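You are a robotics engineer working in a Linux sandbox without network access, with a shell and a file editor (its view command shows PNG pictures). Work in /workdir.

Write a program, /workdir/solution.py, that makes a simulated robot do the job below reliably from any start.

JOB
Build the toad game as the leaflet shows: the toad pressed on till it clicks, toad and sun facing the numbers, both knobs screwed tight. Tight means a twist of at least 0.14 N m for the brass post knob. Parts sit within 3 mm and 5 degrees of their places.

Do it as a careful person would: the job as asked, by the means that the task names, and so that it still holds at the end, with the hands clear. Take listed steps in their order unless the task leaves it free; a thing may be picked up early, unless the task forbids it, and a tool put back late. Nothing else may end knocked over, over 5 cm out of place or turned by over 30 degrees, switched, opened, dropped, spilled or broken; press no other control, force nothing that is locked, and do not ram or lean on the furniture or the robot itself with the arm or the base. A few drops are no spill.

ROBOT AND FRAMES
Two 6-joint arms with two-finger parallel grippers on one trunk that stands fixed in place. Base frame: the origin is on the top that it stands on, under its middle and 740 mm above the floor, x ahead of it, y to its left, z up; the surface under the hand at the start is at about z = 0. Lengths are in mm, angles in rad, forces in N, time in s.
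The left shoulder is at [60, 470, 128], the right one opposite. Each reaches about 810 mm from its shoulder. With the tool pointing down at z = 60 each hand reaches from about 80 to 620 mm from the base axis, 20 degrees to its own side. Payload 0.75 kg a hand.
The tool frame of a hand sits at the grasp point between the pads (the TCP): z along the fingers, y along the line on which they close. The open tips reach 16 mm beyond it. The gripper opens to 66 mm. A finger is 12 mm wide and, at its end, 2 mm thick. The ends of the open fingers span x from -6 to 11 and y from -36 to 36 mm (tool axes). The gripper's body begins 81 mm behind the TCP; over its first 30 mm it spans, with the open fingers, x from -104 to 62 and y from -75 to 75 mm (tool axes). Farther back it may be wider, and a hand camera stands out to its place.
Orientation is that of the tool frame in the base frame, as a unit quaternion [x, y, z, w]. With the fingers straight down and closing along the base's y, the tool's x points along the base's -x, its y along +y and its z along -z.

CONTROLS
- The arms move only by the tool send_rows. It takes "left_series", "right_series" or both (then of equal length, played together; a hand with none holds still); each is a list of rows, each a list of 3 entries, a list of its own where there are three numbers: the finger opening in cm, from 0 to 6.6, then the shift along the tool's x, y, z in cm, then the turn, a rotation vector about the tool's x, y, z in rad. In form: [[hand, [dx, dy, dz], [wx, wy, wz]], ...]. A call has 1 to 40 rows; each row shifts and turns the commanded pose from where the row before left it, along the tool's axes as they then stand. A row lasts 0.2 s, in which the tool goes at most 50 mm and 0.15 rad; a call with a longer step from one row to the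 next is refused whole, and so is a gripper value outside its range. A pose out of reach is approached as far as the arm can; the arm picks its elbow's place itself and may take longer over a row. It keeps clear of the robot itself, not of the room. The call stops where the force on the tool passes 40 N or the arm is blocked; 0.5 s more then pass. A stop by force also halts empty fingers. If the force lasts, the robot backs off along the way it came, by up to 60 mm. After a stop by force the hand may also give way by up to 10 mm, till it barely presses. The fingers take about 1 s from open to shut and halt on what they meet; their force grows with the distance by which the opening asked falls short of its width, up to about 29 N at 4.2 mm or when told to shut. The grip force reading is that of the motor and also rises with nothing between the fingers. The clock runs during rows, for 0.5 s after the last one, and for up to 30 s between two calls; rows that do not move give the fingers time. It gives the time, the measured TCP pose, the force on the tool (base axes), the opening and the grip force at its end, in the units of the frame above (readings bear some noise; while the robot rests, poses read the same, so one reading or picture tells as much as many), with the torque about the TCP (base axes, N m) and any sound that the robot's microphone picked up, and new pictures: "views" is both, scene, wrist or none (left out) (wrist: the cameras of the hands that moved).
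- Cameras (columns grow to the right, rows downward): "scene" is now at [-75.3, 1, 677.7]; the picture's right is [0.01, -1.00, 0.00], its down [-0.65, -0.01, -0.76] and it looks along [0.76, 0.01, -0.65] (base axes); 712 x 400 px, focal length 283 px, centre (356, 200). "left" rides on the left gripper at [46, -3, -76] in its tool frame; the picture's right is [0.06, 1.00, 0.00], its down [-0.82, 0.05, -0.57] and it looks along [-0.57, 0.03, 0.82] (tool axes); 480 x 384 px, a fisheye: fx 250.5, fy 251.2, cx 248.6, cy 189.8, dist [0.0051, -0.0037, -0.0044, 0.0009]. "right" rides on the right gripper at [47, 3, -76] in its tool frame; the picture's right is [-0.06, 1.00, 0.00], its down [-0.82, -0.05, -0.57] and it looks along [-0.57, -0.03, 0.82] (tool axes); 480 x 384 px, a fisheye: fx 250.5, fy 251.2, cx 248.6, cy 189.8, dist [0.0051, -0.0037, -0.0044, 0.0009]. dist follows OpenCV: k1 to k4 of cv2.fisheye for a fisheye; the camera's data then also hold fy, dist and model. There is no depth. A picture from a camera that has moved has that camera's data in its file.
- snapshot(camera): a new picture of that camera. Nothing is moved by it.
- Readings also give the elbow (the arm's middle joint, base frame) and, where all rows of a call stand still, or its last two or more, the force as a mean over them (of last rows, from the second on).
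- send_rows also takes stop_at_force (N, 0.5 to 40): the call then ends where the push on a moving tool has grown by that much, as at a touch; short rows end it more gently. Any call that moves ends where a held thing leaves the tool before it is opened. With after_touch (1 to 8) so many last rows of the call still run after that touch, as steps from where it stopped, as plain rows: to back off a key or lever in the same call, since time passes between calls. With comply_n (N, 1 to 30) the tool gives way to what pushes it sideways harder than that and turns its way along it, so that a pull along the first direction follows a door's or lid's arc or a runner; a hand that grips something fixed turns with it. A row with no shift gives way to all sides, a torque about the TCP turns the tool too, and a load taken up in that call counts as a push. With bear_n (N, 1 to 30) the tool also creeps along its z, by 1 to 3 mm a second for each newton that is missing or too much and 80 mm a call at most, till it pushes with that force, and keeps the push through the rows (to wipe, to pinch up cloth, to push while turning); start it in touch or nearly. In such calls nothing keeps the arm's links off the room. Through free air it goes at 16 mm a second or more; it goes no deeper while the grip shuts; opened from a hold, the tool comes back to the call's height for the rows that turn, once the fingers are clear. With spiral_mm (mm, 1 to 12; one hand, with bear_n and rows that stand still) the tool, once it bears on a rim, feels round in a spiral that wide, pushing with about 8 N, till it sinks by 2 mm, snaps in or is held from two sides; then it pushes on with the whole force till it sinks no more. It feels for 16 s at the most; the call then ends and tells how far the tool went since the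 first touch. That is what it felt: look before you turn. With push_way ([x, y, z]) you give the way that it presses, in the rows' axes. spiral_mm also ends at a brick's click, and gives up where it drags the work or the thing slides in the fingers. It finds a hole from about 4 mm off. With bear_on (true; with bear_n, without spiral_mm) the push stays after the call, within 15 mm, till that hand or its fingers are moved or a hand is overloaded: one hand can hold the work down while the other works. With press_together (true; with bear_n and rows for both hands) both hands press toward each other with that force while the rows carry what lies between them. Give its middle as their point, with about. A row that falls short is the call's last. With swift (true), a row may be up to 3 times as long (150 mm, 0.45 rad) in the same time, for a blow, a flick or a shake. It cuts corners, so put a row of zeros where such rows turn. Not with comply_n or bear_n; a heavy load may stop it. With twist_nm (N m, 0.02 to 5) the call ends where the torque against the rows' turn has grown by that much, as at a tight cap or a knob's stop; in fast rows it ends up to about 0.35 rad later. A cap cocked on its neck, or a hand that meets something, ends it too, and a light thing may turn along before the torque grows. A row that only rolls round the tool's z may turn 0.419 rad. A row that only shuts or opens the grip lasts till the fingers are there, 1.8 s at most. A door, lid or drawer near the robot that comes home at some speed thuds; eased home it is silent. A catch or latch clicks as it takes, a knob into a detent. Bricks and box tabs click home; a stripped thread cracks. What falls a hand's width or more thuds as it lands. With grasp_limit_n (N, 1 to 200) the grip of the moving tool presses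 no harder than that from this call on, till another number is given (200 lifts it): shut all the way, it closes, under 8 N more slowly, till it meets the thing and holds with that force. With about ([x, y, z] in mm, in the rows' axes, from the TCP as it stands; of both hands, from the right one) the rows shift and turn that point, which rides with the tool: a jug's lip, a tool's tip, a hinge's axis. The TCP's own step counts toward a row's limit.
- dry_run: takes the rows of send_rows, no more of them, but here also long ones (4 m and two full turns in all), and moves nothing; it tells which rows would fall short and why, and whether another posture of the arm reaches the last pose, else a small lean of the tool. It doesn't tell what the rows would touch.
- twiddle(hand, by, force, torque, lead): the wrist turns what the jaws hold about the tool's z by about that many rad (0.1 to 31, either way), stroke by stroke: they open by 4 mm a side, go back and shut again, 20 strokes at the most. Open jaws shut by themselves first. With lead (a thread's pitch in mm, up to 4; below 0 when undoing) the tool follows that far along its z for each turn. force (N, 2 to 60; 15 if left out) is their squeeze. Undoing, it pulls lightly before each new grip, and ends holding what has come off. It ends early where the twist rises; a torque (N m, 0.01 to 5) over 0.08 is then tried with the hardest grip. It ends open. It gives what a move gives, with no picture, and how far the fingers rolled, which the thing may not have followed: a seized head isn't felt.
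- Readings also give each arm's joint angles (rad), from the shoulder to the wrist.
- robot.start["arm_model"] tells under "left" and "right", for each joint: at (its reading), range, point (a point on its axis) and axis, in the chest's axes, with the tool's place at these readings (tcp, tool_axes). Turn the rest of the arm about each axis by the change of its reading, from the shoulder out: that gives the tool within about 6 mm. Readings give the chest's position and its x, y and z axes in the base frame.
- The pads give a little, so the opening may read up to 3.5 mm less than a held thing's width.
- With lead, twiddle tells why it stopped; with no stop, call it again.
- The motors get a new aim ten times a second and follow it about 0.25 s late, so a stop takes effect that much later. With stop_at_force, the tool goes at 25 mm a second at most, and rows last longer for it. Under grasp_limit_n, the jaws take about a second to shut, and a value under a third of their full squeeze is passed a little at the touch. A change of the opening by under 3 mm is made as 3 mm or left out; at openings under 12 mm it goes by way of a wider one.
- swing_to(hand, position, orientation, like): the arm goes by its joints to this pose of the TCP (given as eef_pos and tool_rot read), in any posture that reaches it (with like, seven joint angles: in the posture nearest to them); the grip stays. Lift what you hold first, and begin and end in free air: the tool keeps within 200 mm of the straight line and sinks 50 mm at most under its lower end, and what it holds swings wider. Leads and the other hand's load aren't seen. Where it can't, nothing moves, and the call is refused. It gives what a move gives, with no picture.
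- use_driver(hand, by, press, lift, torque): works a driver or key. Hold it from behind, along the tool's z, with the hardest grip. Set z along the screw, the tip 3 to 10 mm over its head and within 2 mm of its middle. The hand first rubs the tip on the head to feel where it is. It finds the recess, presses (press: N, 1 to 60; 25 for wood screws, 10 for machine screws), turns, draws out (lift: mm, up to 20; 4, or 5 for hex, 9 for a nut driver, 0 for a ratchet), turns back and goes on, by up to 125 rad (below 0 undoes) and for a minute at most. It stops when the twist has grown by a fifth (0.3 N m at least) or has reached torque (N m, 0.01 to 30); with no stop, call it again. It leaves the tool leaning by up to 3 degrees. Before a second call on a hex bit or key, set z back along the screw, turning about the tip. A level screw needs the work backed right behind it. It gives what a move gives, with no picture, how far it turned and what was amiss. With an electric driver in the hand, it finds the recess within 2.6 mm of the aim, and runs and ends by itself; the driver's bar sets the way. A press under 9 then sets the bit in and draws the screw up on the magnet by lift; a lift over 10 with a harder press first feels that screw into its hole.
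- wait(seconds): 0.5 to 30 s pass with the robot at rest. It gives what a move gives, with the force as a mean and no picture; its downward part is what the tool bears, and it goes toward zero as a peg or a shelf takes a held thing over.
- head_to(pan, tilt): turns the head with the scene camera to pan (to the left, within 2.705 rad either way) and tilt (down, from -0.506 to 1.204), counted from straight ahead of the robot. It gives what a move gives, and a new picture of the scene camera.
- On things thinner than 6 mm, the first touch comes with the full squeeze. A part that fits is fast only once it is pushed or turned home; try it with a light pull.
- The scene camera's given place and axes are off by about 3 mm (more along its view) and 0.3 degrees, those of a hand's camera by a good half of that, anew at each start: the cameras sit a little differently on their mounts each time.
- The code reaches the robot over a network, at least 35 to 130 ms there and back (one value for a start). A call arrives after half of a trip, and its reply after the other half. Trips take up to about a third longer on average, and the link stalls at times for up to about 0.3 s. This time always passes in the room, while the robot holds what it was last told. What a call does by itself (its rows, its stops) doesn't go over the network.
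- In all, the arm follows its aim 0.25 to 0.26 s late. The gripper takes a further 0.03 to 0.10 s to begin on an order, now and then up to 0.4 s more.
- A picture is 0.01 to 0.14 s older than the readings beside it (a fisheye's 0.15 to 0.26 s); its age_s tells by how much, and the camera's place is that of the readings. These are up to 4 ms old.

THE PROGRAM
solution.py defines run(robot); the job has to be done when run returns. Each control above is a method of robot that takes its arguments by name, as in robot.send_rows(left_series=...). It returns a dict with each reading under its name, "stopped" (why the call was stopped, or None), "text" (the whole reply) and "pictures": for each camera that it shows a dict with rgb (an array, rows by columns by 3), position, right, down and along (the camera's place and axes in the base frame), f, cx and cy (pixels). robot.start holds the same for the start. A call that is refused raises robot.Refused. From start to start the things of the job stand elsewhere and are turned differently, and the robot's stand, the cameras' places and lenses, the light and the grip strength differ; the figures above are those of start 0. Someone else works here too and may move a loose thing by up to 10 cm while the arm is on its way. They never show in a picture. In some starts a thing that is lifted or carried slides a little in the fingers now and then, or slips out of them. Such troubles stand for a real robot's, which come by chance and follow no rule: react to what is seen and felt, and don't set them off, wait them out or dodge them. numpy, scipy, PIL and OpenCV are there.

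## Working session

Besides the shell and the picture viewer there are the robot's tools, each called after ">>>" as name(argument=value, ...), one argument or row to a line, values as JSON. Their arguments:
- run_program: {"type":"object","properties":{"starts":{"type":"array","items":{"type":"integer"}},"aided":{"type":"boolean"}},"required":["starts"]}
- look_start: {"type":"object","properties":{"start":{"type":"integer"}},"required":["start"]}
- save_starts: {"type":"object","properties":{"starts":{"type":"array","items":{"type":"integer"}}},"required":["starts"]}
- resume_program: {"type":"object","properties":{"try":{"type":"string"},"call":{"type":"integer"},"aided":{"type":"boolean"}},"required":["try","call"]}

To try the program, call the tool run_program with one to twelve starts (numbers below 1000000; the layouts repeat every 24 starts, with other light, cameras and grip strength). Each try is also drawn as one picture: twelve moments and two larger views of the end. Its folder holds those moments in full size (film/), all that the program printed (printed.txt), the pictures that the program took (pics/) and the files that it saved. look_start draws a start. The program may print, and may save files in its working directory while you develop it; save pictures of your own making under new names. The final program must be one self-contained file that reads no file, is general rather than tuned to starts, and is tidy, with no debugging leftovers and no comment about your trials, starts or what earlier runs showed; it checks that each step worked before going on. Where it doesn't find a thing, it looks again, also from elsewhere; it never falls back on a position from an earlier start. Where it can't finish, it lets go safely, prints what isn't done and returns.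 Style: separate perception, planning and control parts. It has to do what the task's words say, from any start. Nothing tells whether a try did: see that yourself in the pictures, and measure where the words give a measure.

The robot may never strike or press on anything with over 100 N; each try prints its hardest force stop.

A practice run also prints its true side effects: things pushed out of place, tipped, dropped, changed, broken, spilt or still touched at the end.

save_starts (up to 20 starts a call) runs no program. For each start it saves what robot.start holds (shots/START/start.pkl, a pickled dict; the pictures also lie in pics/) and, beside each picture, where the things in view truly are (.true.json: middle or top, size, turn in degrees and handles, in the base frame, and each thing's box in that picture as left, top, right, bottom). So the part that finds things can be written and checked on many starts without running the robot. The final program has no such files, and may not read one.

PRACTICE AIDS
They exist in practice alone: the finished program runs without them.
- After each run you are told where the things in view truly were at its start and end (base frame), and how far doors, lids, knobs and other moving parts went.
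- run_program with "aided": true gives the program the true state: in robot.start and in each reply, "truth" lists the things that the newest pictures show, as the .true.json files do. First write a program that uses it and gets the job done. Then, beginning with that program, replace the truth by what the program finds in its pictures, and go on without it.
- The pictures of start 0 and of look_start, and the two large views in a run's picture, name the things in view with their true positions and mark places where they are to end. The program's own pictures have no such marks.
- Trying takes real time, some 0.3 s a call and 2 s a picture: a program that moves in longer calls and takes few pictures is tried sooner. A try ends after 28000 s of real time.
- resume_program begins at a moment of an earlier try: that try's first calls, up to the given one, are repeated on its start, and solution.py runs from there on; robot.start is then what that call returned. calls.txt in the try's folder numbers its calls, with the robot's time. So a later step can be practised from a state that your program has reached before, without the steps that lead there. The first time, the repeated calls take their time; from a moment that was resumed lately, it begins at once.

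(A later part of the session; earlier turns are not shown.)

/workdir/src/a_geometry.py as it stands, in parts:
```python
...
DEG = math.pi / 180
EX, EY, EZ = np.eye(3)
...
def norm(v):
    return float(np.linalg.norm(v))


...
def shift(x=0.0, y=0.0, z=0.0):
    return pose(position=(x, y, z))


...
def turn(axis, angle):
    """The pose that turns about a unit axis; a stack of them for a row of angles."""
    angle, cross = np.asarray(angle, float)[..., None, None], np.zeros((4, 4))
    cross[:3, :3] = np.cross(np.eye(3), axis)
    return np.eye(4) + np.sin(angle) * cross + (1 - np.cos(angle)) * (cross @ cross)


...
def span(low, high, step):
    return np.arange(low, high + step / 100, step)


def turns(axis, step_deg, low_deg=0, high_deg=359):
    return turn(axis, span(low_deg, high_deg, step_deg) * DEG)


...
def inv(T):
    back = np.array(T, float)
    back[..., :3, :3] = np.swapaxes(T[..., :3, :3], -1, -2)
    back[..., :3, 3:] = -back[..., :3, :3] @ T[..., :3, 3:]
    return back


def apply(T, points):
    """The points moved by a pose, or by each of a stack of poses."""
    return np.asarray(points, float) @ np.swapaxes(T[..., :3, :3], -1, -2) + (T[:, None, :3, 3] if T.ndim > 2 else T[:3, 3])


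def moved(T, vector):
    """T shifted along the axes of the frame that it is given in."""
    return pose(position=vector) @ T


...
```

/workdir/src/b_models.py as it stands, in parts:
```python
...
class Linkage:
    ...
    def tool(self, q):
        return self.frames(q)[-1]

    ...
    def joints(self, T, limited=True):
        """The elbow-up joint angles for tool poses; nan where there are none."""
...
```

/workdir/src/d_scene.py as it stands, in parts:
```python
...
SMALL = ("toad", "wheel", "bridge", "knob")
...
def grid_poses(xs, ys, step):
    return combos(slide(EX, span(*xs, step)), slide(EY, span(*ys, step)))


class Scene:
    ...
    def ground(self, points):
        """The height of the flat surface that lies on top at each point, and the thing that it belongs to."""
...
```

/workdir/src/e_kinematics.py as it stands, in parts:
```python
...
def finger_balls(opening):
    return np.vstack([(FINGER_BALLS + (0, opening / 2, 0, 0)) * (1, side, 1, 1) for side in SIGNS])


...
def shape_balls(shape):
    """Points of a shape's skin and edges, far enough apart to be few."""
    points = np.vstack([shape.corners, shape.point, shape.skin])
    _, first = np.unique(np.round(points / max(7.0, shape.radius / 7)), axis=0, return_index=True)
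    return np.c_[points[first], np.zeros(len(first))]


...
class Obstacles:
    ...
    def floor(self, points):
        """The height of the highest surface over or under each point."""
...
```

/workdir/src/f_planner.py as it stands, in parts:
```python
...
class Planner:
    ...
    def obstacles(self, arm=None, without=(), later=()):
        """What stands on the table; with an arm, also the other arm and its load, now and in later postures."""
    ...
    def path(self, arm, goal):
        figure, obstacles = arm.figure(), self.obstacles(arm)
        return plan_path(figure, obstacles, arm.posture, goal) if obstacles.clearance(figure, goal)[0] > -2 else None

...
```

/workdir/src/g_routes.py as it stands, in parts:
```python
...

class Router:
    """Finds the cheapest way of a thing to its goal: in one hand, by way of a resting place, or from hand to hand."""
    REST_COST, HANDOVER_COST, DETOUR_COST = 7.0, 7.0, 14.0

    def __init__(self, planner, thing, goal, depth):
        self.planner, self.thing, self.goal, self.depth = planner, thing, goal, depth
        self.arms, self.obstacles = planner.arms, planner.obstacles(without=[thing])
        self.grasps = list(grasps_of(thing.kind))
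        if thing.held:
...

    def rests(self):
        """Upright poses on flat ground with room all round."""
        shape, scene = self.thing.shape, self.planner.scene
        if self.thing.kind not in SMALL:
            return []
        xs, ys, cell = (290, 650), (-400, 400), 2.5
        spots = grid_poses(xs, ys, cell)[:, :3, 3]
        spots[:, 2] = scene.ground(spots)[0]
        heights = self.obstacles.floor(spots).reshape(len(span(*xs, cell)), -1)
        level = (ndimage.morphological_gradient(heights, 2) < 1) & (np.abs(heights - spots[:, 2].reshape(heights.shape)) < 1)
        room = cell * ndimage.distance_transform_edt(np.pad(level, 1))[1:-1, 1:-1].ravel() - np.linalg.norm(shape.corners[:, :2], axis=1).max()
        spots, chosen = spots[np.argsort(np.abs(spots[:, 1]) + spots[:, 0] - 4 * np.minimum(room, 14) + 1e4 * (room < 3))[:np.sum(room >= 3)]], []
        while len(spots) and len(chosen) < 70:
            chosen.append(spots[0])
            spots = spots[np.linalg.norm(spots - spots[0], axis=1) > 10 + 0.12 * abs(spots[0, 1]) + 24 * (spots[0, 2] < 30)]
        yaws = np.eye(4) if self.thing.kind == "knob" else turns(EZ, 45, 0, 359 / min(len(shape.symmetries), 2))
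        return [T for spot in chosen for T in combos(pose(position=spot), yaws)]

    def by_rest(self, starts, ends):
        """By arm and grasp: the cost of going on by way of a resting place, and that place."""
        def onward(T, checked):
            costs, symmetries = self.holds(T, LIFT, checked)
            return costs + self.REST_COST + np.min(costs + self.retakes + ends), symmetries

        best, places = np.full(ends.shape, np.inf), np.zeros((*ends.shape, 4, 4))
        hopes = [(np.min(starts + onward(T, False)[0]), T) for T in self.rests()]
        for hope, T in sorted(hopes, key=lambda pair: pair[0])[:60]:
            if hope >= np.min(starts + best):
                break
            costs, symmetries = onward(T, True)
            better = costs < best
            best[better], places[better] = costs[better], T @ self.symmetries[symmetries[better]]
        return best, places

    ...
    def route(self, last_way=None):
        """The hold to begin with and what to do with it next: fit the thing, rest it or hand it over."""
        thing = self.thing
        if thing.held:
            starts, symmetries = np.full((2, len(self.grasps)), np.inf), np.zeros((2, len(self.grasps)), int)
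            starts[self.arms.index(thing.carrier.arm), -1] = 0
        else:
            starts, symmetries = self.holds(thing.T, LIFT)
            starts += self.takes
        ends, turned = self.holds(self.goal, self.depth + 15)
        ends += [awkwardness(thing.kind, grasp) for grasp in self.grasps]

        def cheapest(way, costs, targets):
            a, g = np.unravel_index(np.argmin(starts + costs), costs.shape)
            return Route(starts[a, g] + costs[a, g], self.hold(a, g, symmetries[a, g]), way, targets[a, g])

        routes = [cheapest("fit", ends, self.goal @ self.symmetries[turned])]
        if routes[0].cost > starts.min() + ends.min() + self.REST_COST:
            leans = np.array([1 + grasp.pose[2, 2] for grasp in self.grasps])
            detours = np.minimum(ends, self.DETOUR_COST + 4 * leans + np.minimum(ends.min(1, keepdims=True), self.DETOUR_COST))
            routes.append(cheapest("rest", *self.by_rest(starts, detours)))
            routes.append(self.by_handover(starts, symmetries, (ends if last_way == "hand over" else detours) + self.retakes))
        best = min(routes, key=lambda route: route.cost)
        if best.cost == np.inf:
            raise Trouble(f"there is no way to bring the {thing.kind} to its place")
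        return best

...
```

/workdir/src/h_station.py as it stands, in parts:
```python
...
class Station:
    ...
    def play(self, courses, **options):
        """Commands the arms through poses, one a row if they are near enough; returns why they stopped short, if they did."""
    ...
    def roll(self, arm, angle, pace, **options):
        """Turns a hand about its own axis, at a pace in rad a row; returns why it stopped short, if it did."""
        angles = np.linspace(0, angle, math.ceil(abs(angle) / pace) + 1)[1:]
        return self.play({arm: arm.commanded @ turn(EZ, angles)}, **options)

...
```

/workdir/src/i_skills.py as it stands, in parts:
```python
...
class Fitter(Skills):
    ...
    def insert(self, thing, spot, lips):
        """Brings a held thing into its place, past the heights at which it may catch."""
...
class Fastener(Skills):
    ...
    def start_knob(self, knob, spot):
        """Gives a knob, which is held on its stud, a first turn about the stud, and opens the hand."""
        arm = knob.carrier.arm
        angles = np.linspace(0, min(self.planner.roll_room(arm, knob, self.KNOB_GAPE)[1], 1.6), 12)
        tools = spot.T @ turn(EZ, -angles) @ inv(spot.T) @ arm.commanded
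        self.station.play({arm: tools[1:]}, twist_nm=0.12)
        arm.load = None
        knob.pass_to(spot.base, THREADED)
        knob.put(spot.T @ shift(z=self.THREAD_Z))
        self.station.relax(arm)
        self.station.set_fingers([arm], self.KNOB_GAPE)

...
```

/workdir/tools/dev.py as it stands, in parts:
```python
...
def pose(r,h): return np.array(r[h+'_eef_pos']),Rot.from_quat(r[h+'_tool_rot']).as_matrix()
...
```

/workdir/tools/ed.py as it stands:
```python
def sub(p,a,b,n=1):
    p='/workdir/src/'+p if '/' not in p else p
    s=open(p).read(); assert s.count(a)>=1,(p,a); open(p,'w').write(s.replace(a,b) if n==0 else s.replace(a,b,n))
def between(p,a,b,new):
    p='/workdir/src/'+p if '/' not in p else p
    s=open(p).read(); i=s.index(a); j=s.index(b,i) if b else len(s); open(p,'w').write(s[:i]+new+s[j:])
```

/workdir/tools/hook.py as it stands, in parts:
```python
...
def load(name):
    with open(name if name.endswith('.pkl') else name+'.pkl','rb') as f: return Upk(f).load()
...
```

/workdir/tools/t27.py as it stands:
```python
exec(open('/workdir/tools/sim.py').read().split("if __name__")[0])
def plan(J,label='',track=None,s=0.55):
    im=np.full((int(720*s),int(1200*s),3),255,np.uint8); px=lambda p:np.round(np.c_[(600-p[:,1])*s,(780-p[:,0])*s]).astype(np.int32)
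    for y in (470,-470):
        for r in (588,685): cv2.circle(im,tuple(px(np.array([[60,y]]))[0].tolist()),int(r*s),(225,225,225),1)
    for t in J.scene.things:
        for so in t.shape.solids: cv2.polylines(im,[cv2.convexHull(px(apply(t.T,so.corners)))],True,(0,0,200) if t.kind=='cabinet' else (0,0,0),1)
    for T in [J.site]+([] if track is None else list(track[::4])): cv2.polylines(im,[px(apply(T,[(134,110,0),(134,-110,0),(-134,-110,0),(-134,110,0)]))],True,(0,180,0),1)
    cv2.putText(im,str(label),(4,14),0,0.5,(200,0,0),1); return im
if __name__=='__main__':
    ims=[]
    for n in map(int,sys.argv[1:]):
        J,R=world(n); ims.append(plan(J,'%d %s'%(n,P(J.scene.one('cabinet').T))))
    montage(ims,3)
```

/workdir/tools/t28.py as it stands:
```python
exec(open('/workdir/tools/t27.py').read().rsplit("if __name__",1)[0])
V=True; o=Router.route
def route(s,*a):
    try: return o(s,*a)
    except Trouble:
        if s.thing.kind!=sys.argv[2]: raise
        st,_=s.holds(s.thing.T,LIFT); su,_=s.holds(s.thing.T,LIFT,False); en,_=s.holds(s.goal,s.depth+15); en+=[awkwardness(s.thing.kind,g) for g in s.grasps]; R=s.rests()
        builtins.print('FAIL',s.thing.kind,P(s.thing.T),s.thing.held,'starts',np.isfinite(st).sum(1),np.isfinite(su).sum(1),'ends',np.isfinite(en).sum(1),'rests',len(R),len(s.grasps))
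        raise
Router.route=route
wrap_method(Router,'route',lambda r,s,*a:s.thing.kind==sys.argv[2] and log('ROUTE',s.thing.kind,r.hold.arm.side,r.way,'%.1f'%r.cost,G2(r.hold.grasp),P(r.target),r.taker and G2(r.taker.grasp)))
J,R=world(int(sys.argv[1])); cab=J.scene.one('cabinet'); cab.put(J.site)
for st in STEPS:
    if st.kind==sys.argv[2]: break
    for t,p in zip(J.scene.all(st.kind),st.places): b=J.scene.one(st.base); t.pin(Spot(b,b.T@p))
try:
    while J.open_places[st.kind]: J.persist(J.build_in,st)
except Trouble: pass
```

```bash
cd /workdir; awk -F'[][ ]' '$2>=868 && $2<=1009' runs/037_start97/log.txt | cut -c1-190; sed -n '895,915p' runs/037_start97/calls.txt | cut -c1-260; ls runs/037_start97/v9*.png | tr '\n' ' '
```

```text
[868 1191 1747] table [('cabinet', 0.91), ('deck tray', 0.93), ('leaflet', 0.69), ('board tray', 0.93)]
[868 1191 1760] ROUTE knob right rest 28.8 pad[ 1 -3 13] lean20 w25 (440.0 0.0 66.0 | 0.0 0.0 -105.0) None
[868 1191 1760] ROUTE knob right fit 1.6 pad[ 1 -3 12] lean0 w25 (330.8 -169.3 106.0 | -0.0 -0.0 27.9) None
[868 1191 1760] ROUTE knob left fit 2.3 pad[ 3  2 12] lean0 w25 (339.8 79.7 106.0 | 0.0 -0.0 -32.1) None
[868 1191 1772] ROUTE knob left rest 29.0 pad[-2  2 13] lean30 w25 (440.0 0.0 66.0 | 0.0 0.0 105.0) None
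[868 1191 1772] ROUTE knob right fit 1.6 pad[ 1 -3 12] lean0 w25 (330.8 -169.3 106.0 | -0.0 -0.0 27.9) None
[872 1223 1791] sight knob True [0.83 0.88] (503.0 -509.0 2.6 | 0.6 2.2 -0.5) 
[875 1226 1794] sight knob True [0.79 0.93] (502.8 -509.1 2.1 | 1.0 1.0 -0.6) 
[878 1229 1796] fingers 0 [24.3]
[881 1232 1800] sight knob True [0.84 0.92] (502.8 -507.5 24.2 | 0.1 0.9 -0.7) 
[881 1232 1800] ROUTE knob right fit 0.4 pad[ 1 -5 13] lean1 w24 (330.7 -166.6 106.0 | 0.0 0.0 -77.2) None
[884 1237 1807] sight knob True [0.78 0.96] (329.7 -166.8 134.6 | -1.6 -0.2 -76.8) 
[890 1244 1819] in hand (-0.32 0.80 -0.22 | -1.43 -0.45 0.36)
[890 1244 1820] sight knob True [0.64 0.91] (330.5 -168.6 135.1 | -2.2 -1.6 -76.2) 
[890 1244 1820] observed 3 x -2.0..-1.8 y -0.5..-0.1 z 29.1..29.1 (-0.81 -0.09 -0.94 | 1.20 1.52 0.12) [0.81 0.71]
[897 1252 1833] watch x -0.3..-0.3 y 0.3..0.3 z 14.6..14.6 | x 0.1..0.1 y -0.7..-0.4 z 12.8..12.8 [0.73 0.95]
[898 1255 1838] lowered (-0.18 -0.31 -3.17 | -0.19 -0.06 0.01) [2.9 3.5 1.8]
[902 1257 1846] watch x 0.3..0.4 y -0.0..-0.0 z 8.2..8.2 | x 0.2..0.3 y -0.3..-0.1 z 7.4..7.5 [0.8  0.95]
[903 1259 1850] lowered (-0.48 0.05 -4.62 | 0.21 -0.29 -0.14) [2.4 3.3 3.5]
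[903 1259 1850] INSERTED knob x 0.1..0.2 y 0.0..0.1 z 7.7..7.7
[910 1274 1881] PRINT Trouble: the knob is not on its stud.
[915 1279 1886] table [('cabinet', 0.92), ('deck tray', 0.94), ('leaflet', 0.71), ('board tray', 0.94)]
[919 1285 1893] search knob True (326.4 -185.0 110.5 | -0.0 8.5 92.6) [0.8  0.95]
[919 1285 1905] ROUTE knob right rest 27.7 pad[ 3 -1 13] lean30 w25 (422.5 2.5 66.0 | 0.0 0.0 -90.0) None
[919 1285 1906] ROUTE knob right fit 0.9 pad[-3  2 10] lean0 w25 (326.6 -183.3 106.0 | 0.0 -0.0 28.6) None
[919 1285 1906] ROUTE knob left fit 2.4 pad[-2  3 12] lean0 w25 (332.7 65.8 106.0 | 0.0 0.0 -31.4) None
[919 1285 1918] ROUTE knob left rest 29.4 pad[ 0  3 13] lean20 w25 (422.5 2.5 66.0 | 0.0 0.0 105.0) None
[919 1285 1918] ROUTE knob right fit 0.9 pad[-3  2 10] lean0 w25 (326.6 -183.3 106.0 | 0.0 -0.0 28.6) None
[923 1318 1940] sight knob True [0.72 0.97] (327.1 -184.3 111.0 | -1.4 5.4 92.6) 
[926 1321 1943] sight knob True [0.76 0.98] (327.2 -183.9 112.3 | -2.4 1.9 92.1) 
[930 1326 1948] fingers 0 [24.8]
[933 1329 1955] sight knob True [0.8  0.97] (327.0 -183.9 129.7 | 0.0 4.3 92.0) 
[933 1329 1955] ROUTE knob right fit 1.0 pad[-4  2  9] lean2 w25 (329.7 -179.3 106.0 | -0.0 0.0 74.3) None
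[936 1332 1963] sight knob True [0.76 0.89] (326.3 -184.3 125.6 | 1.0 3.9 74.7) 
[942 1341 1987] in hand (0.47 -0.40 -2.79 | -0.95 -2.48 0.28)
[942 1341 1988] sight knob True [0.75 0.89] (328.2 -187.8 115.3 | -1.5 2.4 75.2) 
[942 1341 1988] observed 3 x 1.8..2.2 y 0.6..0.9 z 9.3..9.3 (-1.18 0.05 -0.96 | 1.46 6.60 -0.26) [0.76 0.69]
[949 1350 2009] watch x -0.1..-0.1 y 0.0..0.0 z 14.2..14.2 | x -0.1..0.5 y 1.4..1.7 z 14.3..14.3 [0.71 0.9 ]
[956 1356 2025] watch x -0.4..-0.4 y 0.0..0.0 z 14.2..14.2 | x 0.7..0.9 y 1.5..1.6 z 15.0..15.0 [0.66 0.96]
[962 1362 2039] watch x -0.1..-0.0 y -0.2..-0.2 z 15.3..15.3 | x -0.5..-0.3 y 1.0..1.2 z 16.3..16.3 [0.66 0.96]
[963 1365 2046] lowered (3.42 -2.33 -2.81 | 0.32 0.39 0.43) [ 0.8  0.5 -6.3]
[967 1368 2054] watch x -4.7..-4.6 y -0.0..-0.0 z 7.1..7.1 | x -4.1..-4.0 y 0.8..0.9 z 11.5..11.5 [0.69 0.91]
[975 1374 2073] watch x -3.4..-3.3 y -1.0..-0.9 z 11.9..11.9 | x -2.7..-2.6 y 1.6..1.7 z 13.5..13.5 [0.69 0.89]
[982 1380 2090] watch x 1.2..1.3 y 3.1..3.1 z 13.6..13.6 | x 1.9..1.9 y 3.3..3.4 z 14.1..14.1 [0.64 0.9 ]
[989 1386 2108] watch x 0.7..0.7 y 1.1..1.1 z 14.8..14.8 | x 0.5..0.5 y 1.2..1.2 z 14.8..14.8 [0.7 0.9]
[990 1389 2118] lowered (1.91 -5.07 0.95 | 0.41 0.14 1.04) [-4.9 -7.1 -2.1]
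[994 1391 2126] watch x -4.1..-4.0 y -3.7..-3.7 z 3.8..3.8 | x -3.1..-2.7 y -0.9..-0.7 z 6.6..6.6 [0.7  0.93]
[995 1394 2131] lowered (1.07 -2.01 -4.13 | 0.10 0.14 0.88) [-6.8 -9.8 -0.9]
[995 1394 2131] INSERTED knob x -2.4..-2.4 y -1.0..-1.0 z 7.0..7.0
[1002 1407 2158] PRINT Trouble: the knob is not on its stud.
[1007 1412 2163] table [('cabinet', 0.91), ('deck tray', 0.93), ('leaflet', 0.7), ('board tray', 0.94)]
[1007 1412 2165] PRINT Trouble: there is no way to slide the cabinet to its place.
[1008 1412 2168] table [('cabinet', 0.92), ('deck tray', 0.93), ('leaflet', 0.7), ('board tray', 0.94)]
[1008 1412 2170] PRINT Trouble: there is no way to slide the cabinet to its place.
[1008 1412 2170] PRINT Stopped there were too many troubles with one step
[1008 1412 2170] ===== clear_hands ()
[1008 1412 2170] CHECKPOINT
[1009 1424 2177] PRINT open {'knob': 2} calls 1009 t 1424 real 2177
895 1251.2 s snapshot
896 1252.3 s wait
897 1252.4 s snapshot
898 1255.0 s send_rows
899 1256.1 s wait
900 1256.2 s snapshot
901 1257.3 s wait
902 1257.3 s snapshot
903 1259.0 s send_rows
904 1263.4 s send_rows
905 1264.2 s send_rows
906 1265.2 s send_rows
907 1269.9 s send_rows
908 1272.9 s send_rows
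909 1274.0 s wait
910 1274.1 s snapshot
911 1275.1 s send_rows
912 1275.9 s send_rows
913 1277.7 s send_rows
914 1278.7 s wait
915 1278.8 s snapshot
runs/037_start97/v900.png runs/037_start97/v902.png runs/037_start97/v910.png runs/037_start97/v919.png runs/037_start97/v923.png runs/037_start97/v926.png runs/037_start97/v933.png runs/037_start97/v936.png runs/037_start97/v939.png runs/037_start97/v942.png runs/037_start97/v947.png runs/037_start97/v949.png runs/037_start97/v954.png runs/037_start97/v956.png runs/037_start97/v960.png runs/037_start97/v962.png runs/037_start97/v965.png runs/037_start97/v967.png runs/037_start97/v973.png runs/037_start97/v975.png runs/037_start97/v980.png runs/037_start97/v982.png runs/037_start97/v987.png runs/037_start97/v989.png runs/037_start97/v992.png runs/037_start97/v994.png 
```

```bash
cd /workdir; cat tools/mm.py; python3 tools/mm.py 037_start97 3 0.55 900 902 910 919 923 926
```

```text
import sys,cv2,numpy as np
d=sys.argv[1]; cols=int(sys.argv[2]); sc=float(sys.argv[3]); ims=[cv2.resize(cv2.imread('/workdir/runs/%s/v%s.png'%(d,n)),None,fx=sc,fy=sc,interpolation=cv2.INTER_AREA) for n in sys.argv[4:]]
h=max(i.shape[0] for i in ims); w=max(i.shape[1] for i in ims); M=np.zeros((-(-len(ims)//cols)*h,cols*w,3),np.uint8)
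for k,i in enumerate(ims): M[k//cols*h:k//cols*h+i.shape[0],k%cols*w:k%cols*w+i.shape[1]]=i
cv2.imwrite('/workdir/view/a.png',M)
```

View /workdir/view/a.png

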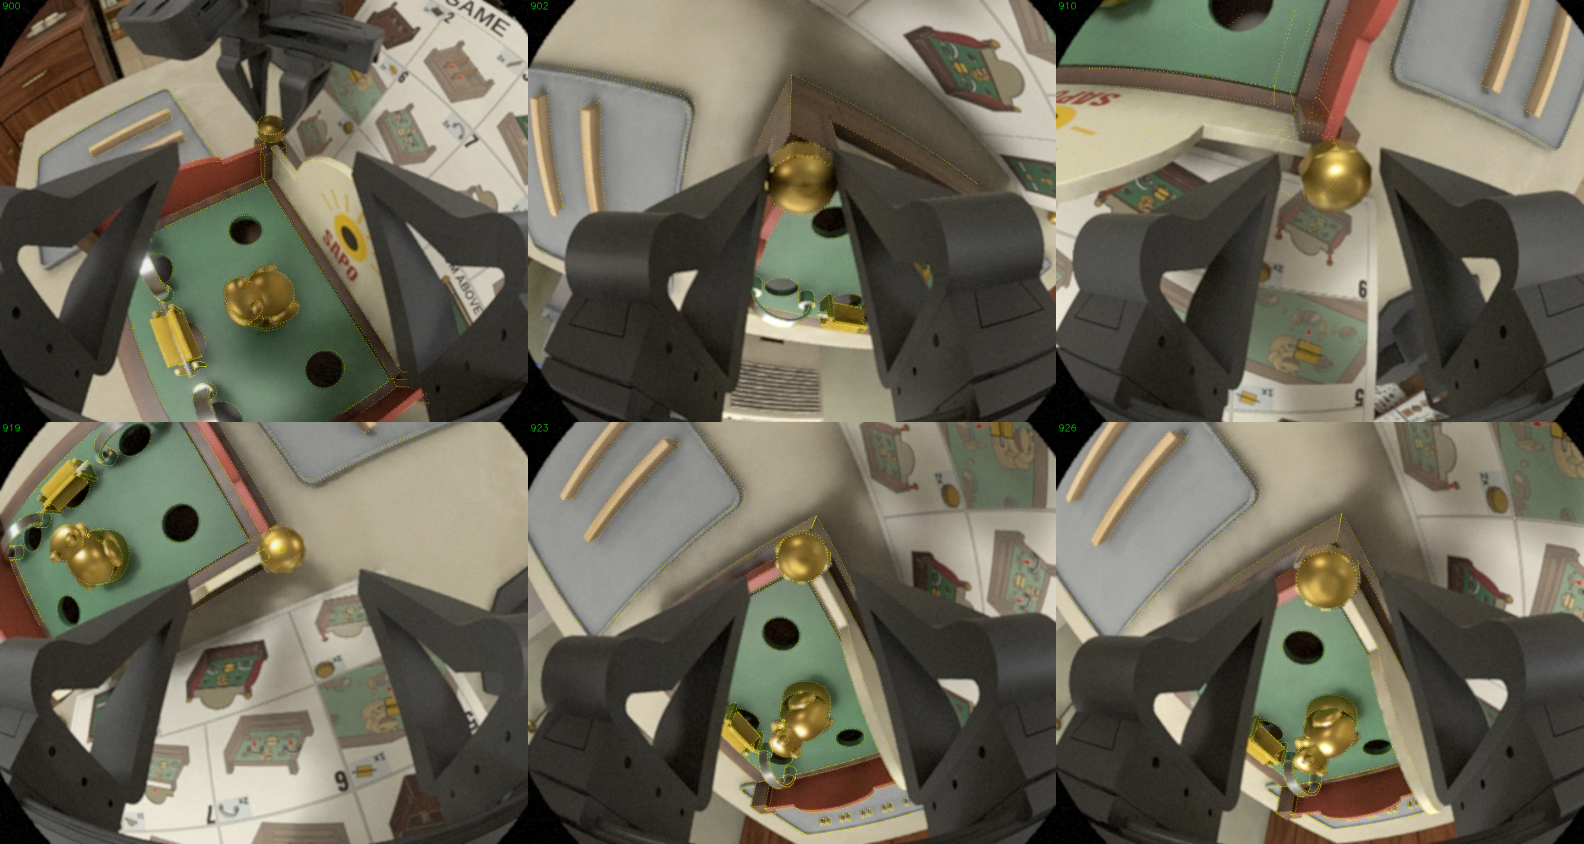

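```bash
cd /workdir; cat > /tmp/t.py <<'EOF'
exec(open('/workdir/tools/mv.py').read())
for r,c in (('037_start97',1003),('037_start115',1003)):
    J=load('/workdir/runs/%s/c%d'%(r,c))
    for a in J.station.arms:
        q=a.linkage.joints(shift(330,120*np.sign(a.linkage.shoulder[1])-45,125)@turn(EY,math.pi))
        print(r,a.side,np.round(a.offsets/DEG,1),'read-true',np.round(a.linkage.tool(q-a.offsets-a.SAG)[:3,3]-a.linkage.tool(q)[:3,3],1), np.round(a.lags*1e3))
EOF
sed -i 's/c%d.%(r,c))/c%d'"'"'%(r,c))/' /tmp/t.py; ls runs/037_start97/c*.pkl | tail -30 | tr '\n' ' '; sed -i "s/('037_start97',1003)/('037_start97',867)/" /tmp/t.py; python3 /tmp/t.py
```

```text
runs/037_start97/c0.pkl runs/037_start97/c1008.pkl runs/037_start97/c152.pkl runs/037_start97/c235.pkl runs/037_start97/c365.pkl runs/037_start97/c413.pkl runs/037_start97/c44.pkl runs/037_start97/c498.pkl runs/037_start97/c556.pkl runs/037_start97/c604.pkl runs/037_start97/c672.pkl runs/037_start97/c716.pkl runs/037_start97/c774.pkl runs/037_start97/c867.pkl runs/037_start97/c89.pkl 037_start97 left [-0.3 -0.2  0.1  0.5  2.3 -2.1] read-true [ 5.4 -9.  10.9] [[  1.  34.  28.   0.   2.  -0.]
 [ -5.   6.   5. -11.   0.  -9.]]
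037_start97 right [-0.9 -0.8  0.8  2.7  1.8  0.8] read-true [10.   7.8  9.1] [[ 6. 32. 13.  2.  8.  5.]
 [ 1.  5. -2. -4. -1. -0.]]
037_start115 left [-0.1  0.1  0.  -0.2 -1.3  1.5] read-true [-2.5  1.4 12.6] [[  0.  32.  23.   2.  -8.   9.]
 [ -3.   0.  10.  -4. -15.   2.]]
037_start115 right [ 1.1  0.3 -0.7 -2.8 -0.8 -3.1] read-true [-3.7 -1.8  8.9] [[ 7. 24. 15.  1.  2.  6.]
 [-1.  9.  1. -9. -3.  2.]]
```

```bash
cd /workdir; (python3 tools/t28.py 1 bridge 2>&1 | cut -c1-200 | head -30) & (python3 tools/t28.py 4 wheel 2>&1 | cut -c1-200 | head -20 > /tmp/o2.txt); wait; cat /tmp/o2.txt
```

```text
[0 0 0] ROUTE bridge left fit 4.6 pad[ 0  0 33] lean33 w12 (475.0 25.0 66.0 | 0.0 0.0 90.0) None
[0 0 1] ROUTE bridge left hand over 20.2 pad[ 0  0 33] lean50 w12 (396.5 -90.4 182.9 | -20.8 -0.4 85.5) pad[-28   0  12] lean20 w15
[0 0 2] ROUTE bridge left fit 7.1 pad[ 0  0 33] lean31 w12 (475.0 25.0 66.0 | 0.0 0.0 -90.0) None
[0 0 3] ROUTE bridge left hand over 30.8 pad[ 0  0 33] lean31 w12 (390.0 0.0 181.7 | 0.0 0.0 70.0) pad[-28   0   8] lean40 w15
[0 0 3] ROUTE bridge left fit 4.6 pad[ 0  0 33] lean33 w12 (475.0 25.0 66.0 | 0.0 0.0 90.0) None
    brid:L pad[ 0  0 33] lean33 w12(635.0 195.0 5.0 | 0.0 0.0 90.0)
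[0 0 3] ROUTE bridge left fit 2.4 pad[ 0  0 33] lean33 w12 (475.0 25.0 66.0 | 0.0 0.0 90.0) None
[0 0 5] ROUTE bridge left hand over 30.8 pad[ 0  0 33] lean31 w12 (390.0 0.0 181.7 | 0.0 0.0 70.0) pad[-28   0   8] lean40 w15
    brid:L pad[ 0  0 33] lean31 w12(688.0 287.0 0.0 | 0.0 0.0 79.0)
[0 0 5] ROUTE bridge left hand over 25.8 pad[ 0  0 33] lean31 w12 (390.0 0.0 181.7 | 0.0 0.0 70.0) pad[-28   0   8] lean40 w15
    brid:Rh pad[-28   0   8] lean40 w15(390.1 -0.1 181.7 | -0.0 0.0 70.0)
FAIL bridge (390.1 -0.1 181.7 | -0.0 0.0 70.0) True starts [61 68] [65 72] ends [ 0 46] rests 76 290
    !!Trouble: there is no way to bring the bridge to its place.
[0 0 9] ROUTE bridge right hand over 36.2 pad[-28   0   8] lean40 w15 (396.5 89.6 182.9 | -20.8 -0.4 85.5) pad[ 0  0 33] lean20 w12
    brid:Lh pad[ 0  0 33] lean20 w12(396.5 89.6 182.9 | -20.8 -0.4 85.5)
[0 0 10] ROUTE bridge left rest 35.3 pad[ 0  0 33] lean20 w12 (327.5 237.5 0.0 | 0.0 0.0 -135.0) None
[0 0 11] ROUTE bridge left hand over 26.0 pad[ 0  0 33] lean20 w12 (396.5 89.6 182.9 | -20.8 -0.4 85.5) pad[-28   0   8] lean40 w15
    brid:L pad[ 0  0 33] lean20 w12(327.5 237.5 0.0 | 0.0 0.0 -135.0)
[0 0 11] ROUTE bridge left hand over 25.7 pad[ 0  0 33] lean20 w12 (396.5 89.6 182.9 | -20.8 -0.4 85.5) pad[-28   0   8] lean40 w15
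    brid:Rh pad[-28   0   8] lean40 w15(396.5 89.6 182.8 | -20.8 -0.4 85.5)
FAIL bridge (396.5 89.6 182.8 | -20.8 -0.4 85.5) True starts [86 35] [92 38] ends [ 0 46] rests 76 290
    !!Trouble: there is no way to bring the bridge to its place.
[0 0 3] ROUTE wheel right hand over 32.4 pad[ 0 -8 19] lean48 w3 (399.1 95.6 198.3 | 34.5 -79.1 -3.5) pad[0 8 3] lean135 w3
    whee:R pad[ 0 -8 19] lean48 w3(616.0 -283.0 5.0 | 0.0 0.0 -71.0)
[0 0 6] ROUTE wheel right hand over 28.9 pad[ 0 -8 19] lean48 w3 (399.1 95.6 198.3 | 34.5 -79.1 -3.5) pad[0 8 3] lean135 w3
    whee:Lh pad[0 8 3] lean135 w3(399.1 95.6 198.3 | 34.5 -79.1 -3.4)
[0 0 7] ROUTE wheel left rest 12.4 pad[0 8 3] lean135 w3 (612.5 362.5 26.6 | 180.0 0.0 -45.0) None
    !!Trouble: the left arm finds no free path.
[0 0 8] ROUTE wheel left rest 12.4 pad[0 8 3] lean135 w3 (612.5 362.5 26.6 | 180.0 0.0 -45.0) None
    !!Trouble: the left arm finds no free path.
```

```bash
cd /workdir; cat > /tmp/e3.py <<'EOF'
import sys; sys.path.insert(0,'/workdir/tools')
from ed import *
between('g_routes.py','    def rests(self):','    def by_rest(','''    def rests(self):
        """Upright poses on flat ground with room all round."""
        shape, xs, ys, cell, poses = self.thing.shape, (290, 660), (-400, 400), 2.5, []
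        if self.thing.kind not in SMALL:
            return []
        grid = grid_poses(xs, ys, cell)[:, :3, 3]
        grid[:, 2] = self.planner.scene.ground(grid)[0]
        heights = self.obstacles.floor(grid).reshape(len(span(*xs, cell)), -1)
        level = (ndimage.morphological_gradient(heights, 2) < 1) & (np.abs(heights - grid[:, 2].reshape(heights.shape)) < 1)
        distances = cell * ndimage.distance_transform_edt(np.pad(level, 1))[1:-1, 1:-1]
        for yaw in np.eye(4)[None] if self.thing.kind == "knob" else turns(EZ, 45, 0, 359 / min(len(shape.symmetries), 2)):
            outline = np.unique(np.round(apply(yaw, shape_balls(shape)[:, :3])[:, :2] / cell).astype(int), axis=0)
            room = np.min([np.roll(distances, -offset, (0, 1)) for offset in outline], axis=0).ravel()
            spots = grid[room > 4][np.argsort((np.abs(grid[:, 1]) + grid[:, 0] - 4 * np.minimum(room, 14))[room > 4])]
            while len(spots):
                poses.append(moved(yaw, spots[0]))
                spots = spots[np.linalg.norm(spots - spots[0], axis=1) > 10 + 0.12 * abs(spots[0, 1]) + 24 * (spots[0, 2] < 30)]
        return poses

''')
sub('g_routes.py','''            leans = np.array([1 + grasp.pose[2, 2] for grasp in self.grasps])
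            detours = np.minimum(ends, self.DETOUR_COST + 4 * leans + np.minimum(ends.min(1, keepdims=True), self.DETOUR_COST))
''','''            onward = self.DETOUR_COST + np.array([hindrance(thing.kind, grasp) for grasp in self.grasps])
            detours = np.minimum(ends, onward + np.minimum(ends.min(1, keepdims=True), self.DETOUR_COST))
''')
sub('g_routes.py','''class Router:''','''def hindrance(kind, grasp):
    """How ill a grasp suits a further leg; it is worst if a small thing cannot be set down with it."""
    tips = finger_balls(grasp.gape)
    grounded = np.min(apply(grasp.pose, tips[:, :3])[:, 2] - tips[:, 3]) < 0.6 or grasp.pose[2, 2] > -0.4
    return 4 * (1 + grasp.pose[2, 2]) + 12 * (grounded and kind in SMALL)


class Router:''')
sub('i_skills.py','''        tools = spot.T @ turn(EZ, -angles) @ inv(spot.T) @ arm.commanded
        self.station.play({arm: tools[1:]}, twist_nm=0.12)''','''        axis = inv(arm.T) @ spot.T
        self.station.play({arm: arm.commanded @ axis @ turn(EZ, -angles[1:]) @ inv(axis)}, twist_nm=0.12)''')
EOF
python3 /tmp/e3.py; (python3 tools/t28.py 1 bridge 2>&1 | cut -c1-200 | head -30) & (python3 tools/t28.py 4 wheel 2>&1 | cut -c1-200 | head -20 > /tmp/o2.txt); wait; cat /tmp/o2.txt
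```

```text
[0 0 0] ROUTE bridge left fit 4.6 pad[ 0  0 33] lean33 w12 (475.0 25.0 66.0 | 0.0 0.0 90.0) None
[0 0 2] ROUTE bridge left rest 11.3 pad[ 0  0 33] lean33 w12 (360.0 10.0 66.0 | 0.0 0.0 90.0) None
[0 0 2] ROUTE bridge left fit 7.1 pad[ 0  0 33] lean31 w12 (475.0 25.0 66.0 | 0.0 0.0 -90.0) None
[0 0 4] ROUTE bridge left rest 13.9 pad[ 0  0 33] lean31 w12 (360.0 10.0 66.0 | 0.0 0.0 -90.0) None
[0 0 4] ROUTE bridge left fit 4.6 pad[ 0  0 33] lean33 w12 (475.0 25.0 66.0 | 0.0 0.0 90.0) None
    brid:L pad[ 0  0 33] lean33 w12(635.0 195.0 5.0 | 0.0 0.0 90.0)
[0 0 4] ROUTE bridge left fit 2.4 pad[ 0  0 33] lean33 w12 (475.0 25.0 66.0 | 0.0 0.0 90.0) None
[0 0 6] ROUTE bridge left rest 13.9 pad[ 0  0 33] lean31 w12 (360.0 10.0 66.0 | 0.0 0.0 -90.0) None
    brid:L pad[ 0  0 33] lean31 w12(688.0 287.0 0.0 | 0.0 0.0 79.0)
[0 0 8] ROUTE bridge left rest 9.0 pad[ 0  0 33] lean31 w12 (360.0 10.0 66.0 | 0.0 0.0 90.0) None
[0 0 8] ROUTE bridge right fit 1.6 pad[ 0  0 33] lean20 w12 (475.0 -115.0 66.0 | 0.0 0.0 -90.0) None
    brid:R pad[ 0  0 33] lean20 w12(360.0 10.0 66.0 | 0.0 0.0 90.0)
[0 0 8] ROUTE bridge right fit 1.1 pad[ 0  0 33] lean20 w12 (475.0 -115.0 66.0 | 0.0 0.0 90.0) None
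[0 0 4] ROUTE wheel right rest 17.3 pad[ 0 -8 19] lean46 w3 (438.3 -0.0 76.8 | -90.0 -0.0 90.0) None
    whee:R pad[ 0 -8 19] lean46 w3(616.0 -283.0 5.0 | 0.0 0.0 -71.0)
[0 0 7] ROUTE wheel right rest 13.3 pad[ 0 -8 19] lean46 w3 (427.5 0.0 66.0 | 0.0 0.0 -90.0) None
[0 0 7] ROUTE wheel left fit 4.9 pad[ 0  0 13] lean20 w22 (485.0 55.0 72.8 | 0.0 0.0 90.0) None
    whee:L pad[ 0  0 13] lean20 w22(427.5 -0.0 66.0 | 0.0 0.0 -90.0)
[0 0 7] ROUTE wheel left fit 2.2 pad[ 0  0 13] lean20 w22 (485.0 55.0 72.8 | 0.0 0.0 -90.0) None
```

```bash
cd /workdir; awk -F'[][ ]' '($2>=261 && $2<=365) || ($2>=114 && $2<=152) || ($2>=192 && $2<=235)|| ($2>=741 && $2<=774)|| ($2>=816 && $2<=867)' runs/037_start97/log.txt | grep -v "true\|ROUTE\|table\|CHECK\|sight" | cut -c1-150
```

```text
[114 256 321] in hand (0.01 -0.87 -0.37 | -0.01 0.04 -0.04)
[114 256 322] observed 3 x -1.5..-1.4 y -0.0..0.3 z 63.0..64.9 (1.42 -0.20 -0.20 | 1.68 0.16 1.03) [0.8  0.86]
[121 264 333] watch x 0.7..0.7 y -0.1..-0.1 z 48.8..49.2 | x 0.9..0.9 y 0.0..0.3 z 50.0..50.2 [0.5  0.95]
[128 270 342] watch x 0.4..0.4 y -0.0..0.1 z 47.0..47.8 | x 0.4..0.4 y 0.7..0.8 z 47.3..47.9 [0.49 0.96]
[129 272 346] lowered (0.61 0.61 -0.35 | -0.03 0.08 -0.21) [ 5.7 -8.8 -1.2]
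[133 275 350] watch x -0.4..-0.4 y 0.4..0.9 z 41.5..41.7 | x -0.6..-0.6 y 0.7..0.8 z 42.2..42.8 [0.51 0.96]
[140 280 360] watch x -0.6..-0.6 y 0.7..0.9 z 24.6..25.2 | x -0.7..-0.7 y 0.7..0.8 z 25.5..26.2 [0.49 0.96]
[141 282 363] lowered (0.77 0.09 -1.58 | -0.43 0.40 -0.27) [ 1.9 -1.9  3.2]
[145 285 368] watch x -0.1..-0.1 y 0.3..0.4 z 14.2..15.4 | x -0.4..-0.3 y 0.2..0.6 z 14.2..15.5 [0.59 0.94]
[146 287 371] lowered (2.36 0.58 -3.74 | -0.53 0.42 -0.34) [-0.2 -2.1  6. ]
[146 287 371] INSERTED divider x -0.5..-0.5 y 0.8..0.9 z 1.4..2.6
[152 291 378] watch x -0.5..-0.5 y 0.8..0.9 z 1.4..2.6 | x 0.3..0.3 y 1.6..1.9 z 0.5..1.4 [0.9  0.98]
[152 291 379] ===== build_in divider
[192 359 463] observed 3 x 0.7..0.9 y -1.5..-0.3 z 55.6..61.0 (-1.70 0.12 1.64 | -0.16 2.32 0.39) [0.81 0.88]
[199 365 472] watch x -1.1..-1.0 y 0.6..0.8 z 49.4..49.9 | x -0.4..-0.4 y -0.7..-0.2 z 49.0..50.1 [0.92 0.93]
[200 367 475] lowered (-0.61 0.19 1.61 | -0.27 0.33 -0.04) [1.6 0.4 1.1]
[204 370 480] watch x -0.0..-0.0 y -0.4..-0.4 z 38.9..39.8 | x 0.1..0.1 y -1.6..-1.5 z 38.9..39.0 [0.91 0.99]
[211 375 491] watch x -0.2..-0.2 y -0.9..-0.4 z 22.3..22.4 | x 0.9..1.0 y -1.1..-0.4 z 23.5..23.6 [0.86 0.98]
[217 380 500] watch x 0.1..0.1 y -0.2..0.1 z 22.9..23.5 | x 0.4..0.4 y -1.2..-0.8 z 22.8..22.8 [0.92 0.99]
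[223 384 509] watch x 0.3..0.3 y -0.1..0.8 z 22.7..23.6 | x 0.4..0.4 y -1.2..-0.3 z 23.1..23.6 [0.91 0.99]
[224 387 513] lowered (0.27 -0.92 0.05 | -0.30 0.02 -0.30) [0.5 0.7 2.6]
[228 389 519] watch x 0.3..0.3 y 0.4..1.0 z 13.0..13.1 | x 0.2..0.3 y -1.1..-0.2 z 12.4..13.0 [0.92 0.99]
[229 391 522] lowered (0.67 -0.95 -3.09 | -0.12 0.08 -0.15) [-0.3 -0.4 11.4]
[229 391 522] INSERTED divider x 0.0..0.1 y 0.7..1.0 z 0.6..0.8
[235 396 529] watch x 0.0..0.1 y 0.7..1.0 z 0.6..0.8 | x -0.3..-0.3 y -1.3..-1.2 z 0.0..0.7 [0.86 0.91]
[235 396 529] ===== build_in deck
[261 443 596] observed 3 x -0.0..1.9 y -0.6..1.9 z 54.6..60.8 (0.37 0.10 0.56 | -0.21 0.08 0.01) [0.8  0.73]
[268 450 607] watch x 1.0..1.4 y -1.0..-0.5 z 50.5..51.4 | x 1.5..1.7 y -1.8..-1.6 z 51.9..53.1 [0.71 0.97]
[275 455 616] watch x 0.2..0.4 y 0.0..0.3 z 49.7..50.8 | x 0.1..0.1 y -0.8..-0.8 z 50.5..51.6 [0.85 0.97]
[276 457 619] lowered (1.41 -0.20 -4.80 | -0.05 0.09 -0.05) [ 6.4  7.  -0.1]
[280 460 624] watch x 0.1..0.2 y 0.1..0.3 z 45.8..46.3 | x -0.3..0.1 y -0.2..0.3 z 45.9..46.4 [0.9  0.97]
[288 466 635] watch x 1.0..1.2 y -0.3..0.1 z 51.6..52.8 | x 0.6..1.0 y -1.1..-0.7 z 52.1..53.5 [0.85 0.97]
[295 471 644] watch x -0.9..-0.5 y 0.6..1.1 z 49.5..50.1 | x -1.2..-0.7 y -0.3..0.4 z 50.9..51.7 [0.84 0.97]
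[302 476 652] watch x -0.7..0.2 y -0.7..0.3 z 48.7..49.9 | x -0.3..0.4 y -1.5..-0.6 z 49.0..50.3 [0.84 0.97]
[303 479 655] lowered (-0.58 0.48 -1.33 | -0.09 -0.18 -0.08) [ 6.2  7.2 -2.2]
[307 481 660] watch x -1.0..-0.9 y -0.6..-0.4 z 41.7..42.7 | x -0.8..-0.8 y -0.7..-0.7 z 42.2..43.2 [0.85 0.96]
[314 487 669] watch x 1.1..1.4 y -1.0..-0.7 z 14.7..15.2 | x 1.0..2.1 y -1.6..-0.2 z 15.8..16.0 [0.88 0.95]
[321 492 680] watch x 0.8..1.1 y -1.8..-1.3 z 9.5..11.0 | x 0.9..1.2 y -2.5..-2.1 z 10.1..10.7 [0.87 0.94]
[327 496 688] watch x -0.8..-0.1 y -0.3..0.6 z 10.5..10.8 | x -0.5..-0.1 y -1.1..-0.6 z 12.0..12.4 [0.84 0.94]
[328 499 691] lowered (0.67 0.01 -3.56 | -0.19 0.05 -0.05) [-0.6 -1.   9. ]
[332 501 697] watch x -0.3..-0.3 y -0.1..-0.1 z 4.3..5.1 | x -0.7..-0.3 y -0.7..-0.3 z 0.7..9.0 [0.87 0.95]
[340 508 709] watch x -0.3..-0.1 y -0.6..-0.2 z 10.5..10.7 | x -0.4..-0.2 y -1.4..-1.2 z 10.2..11.1 [0.87 0.95]
[347 513 718] watch x -0.3..0.3 y -0.4..0.3 z 10.3..10.8 | x -0.1..0.3 y -1.0..-0.4 z 10.5..11.3 [0.87 0.95]
[353 517 727] watch x -0.1..-0.0 y -0.1..-0.0 z 10.4..10.8 | x -0.3..-0.3 y -0.5..-0.5 z 11.4..11.8 [0.84 0.94]
[354 520 730] lowered (1.08 0.49 -0.80 | -0.04 0.05 0.25) [-0.1  0.3  0.8]
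[358 522 736] watch x 0.3..1.1 y -1.0..-0.0 z 1.9..2.2 | x 0.1..0.5 y -1.1..-0.6 z 1.1..1.4 [0.87 0.95]
[359 523 737] lowered (1.74 0.51 -2.76 | 0.01 0.15 0.19) [ 0.2 -1.   7.2]
[359 523 737] INSERTED deck x 0.6..1.1 y -0.8..-0.1 z 0.2..1.0
[365 528 745] watch x 0.6..1.1 y -0.8..-0.1 z 0.2..1.0 | x -0.0..0.6 y -1.0..-0.1 z 0.6..0.7 [0.87 0.97]
[365 528 745] ===== ferry knob
[741 1030 1523] in hand (0.20 -0.85 -0.86 | 1.09 -0.02 -0.08)
[741 1030 1524] observed 3 x 3.3..3.4 y -2.3..-2.3 z 52.4..53.9 (0.46 -0.17 0.56 | 3.78 -0.38 0.55) [0.88 0.65]
[748 1039 1540] watch x 2.0..2.0 y -1.2..-0.6 z 39.0..40.2 | x 2.3..2.4 y -1.5..0.9 z 40.3..40.8 [0.71 0.81]
[755 1045 1552] watch x 0.6..0.6 y 1.2..1.5 z 41.0..41.7 | x 0.6..0.7 y 1.1..2.5 z 40.9..42.5 [0.55 0.76]
[762 1052 1564] watch x 0.4..0.4 y -1.2..-0.7 z 43.7..43.8 | x -0.2..-0.2 y -0.7..-0.4 z 43.7..44.0 [0.61 0.78]
[763 1056 1569] lowered (0.69 -0.36 0.32 | 0.01 -0.08 -0.07) [ 0.9 -1.1  2. ]
[767 1058 1577] watch x -0.7..-0.7 y -0.5..-0.2 z 32.7..33.0 | x -0.6..-0.6 y 0.3..0.3 z 32.2..33.0 [0.59 0.79]
[768 1061 1582] lowered (2.44 0.83 -2.67 | -0.34 0.06 0.04) [-0.7  0.3  9.2]
[768 1061 1582] INSERTED side board x -1.7..-1.7 y 0.8..1.2 z 0.6..0.9
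[774 1065 1590] watch x -1.7..-1.7 y 0.8..1.2 z 0.6..0.9 | x -1.2..-1.2 y 0.0..0.8 z -0.9..0.7 [0.84 0.92]
[774 1065 1591] ===== build_in side board
[816 1140 1669] in hand (-0.41 -1.40 -0.77 | -0.01 -0.26 -0.02)
[816 1140 1670] observed 3 x 0.5..0.6 y 1.0..1.8 z 54.6..57.8 (1.59 -0.10 -1.07 | -0.62 -0.60 -0.18) [0.85 0.75]
[823 1148 1681] in hand (-0.29 0.04 -0.64 | 0.01 -0.09 -0.00)
[823 1148 1682] watch x 0.2..0.2 y 1.0..1.2 z 42.5..42.6 | x 0.2..0.2 y 1.9..2.4 z 42.5..44.0 [0.83 0.83]
[830 1156 1692] watch x 0.1..0.1 y -0.6..-0.2 z 43.3..43.5 | x 0.7..0.7 y -1.4..-0.8 z 43.7..44.9 [0.78 0.76]
[837 1162 1701] watch x 0.3..0.3 y -1.3..-1.0 z 42.2..42.7 | x 0.7..0.8 y -4.2..-3.5 z 40.7..43.4 [0.64 0.78]
[838 1165 1705] lowered (1.91 0.57 -4.24 | 0.12 0.37 0.01) [2.8 3.3 0.5]
[842 1168 1711] watch x 1.1..1.1 y -0.7..-0.7 z 37.0..38.2 | x 1.3..1.4 y -0.0..0.2 z 36.8..40.5 [0.71 0.67]
[849 1173 1719] watch x -0.1..-0.1 y -0.4..-0.3 z 43.2..43.5 | x 0.4..0.4 y -1.0..-0.3 z 43.4..43.7 [0.71 0.81]
[855 1179 1726] watch x -0.3..-0.3 y 0.2..0.5 z 42.8..42.9 | x -0.5..-0.5 y -0.9..-0.6 z 41.1..42.8 [0.78 0.7 ]
[856 1182 1730] lowered (-0.18 -0.02 0.84 | 0.02 -0.22 0.07) [-0.2  0.3  1.9]
[860 1184 1735] watch x -0.2..-0.1 y -0.1..0.2 z 31.8..32.5 | x -0.4..-0.4 y -2.6..-2.4 z 28.3..33.1 [0.72 0.81]
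[861 1186 1739] lowered (1.64 -0.15 -1.93 | -0.08 0.18 -0.21) [-0.7 -0.2 12. ]
[861 1186 1739] INSERTED side board x 1.2..1.2 y -0.3..0.3 z -0.5..0.1
[867 1191 1745] watch x 1.2..1.2 y -0.3..0.3 z -0.5..0.1 | x 0.5..0.5 y -0.1..-0.1 z -0.3..-0.2 [0.83 0.97]
[867 1191 1746] ===== build_in knob
```

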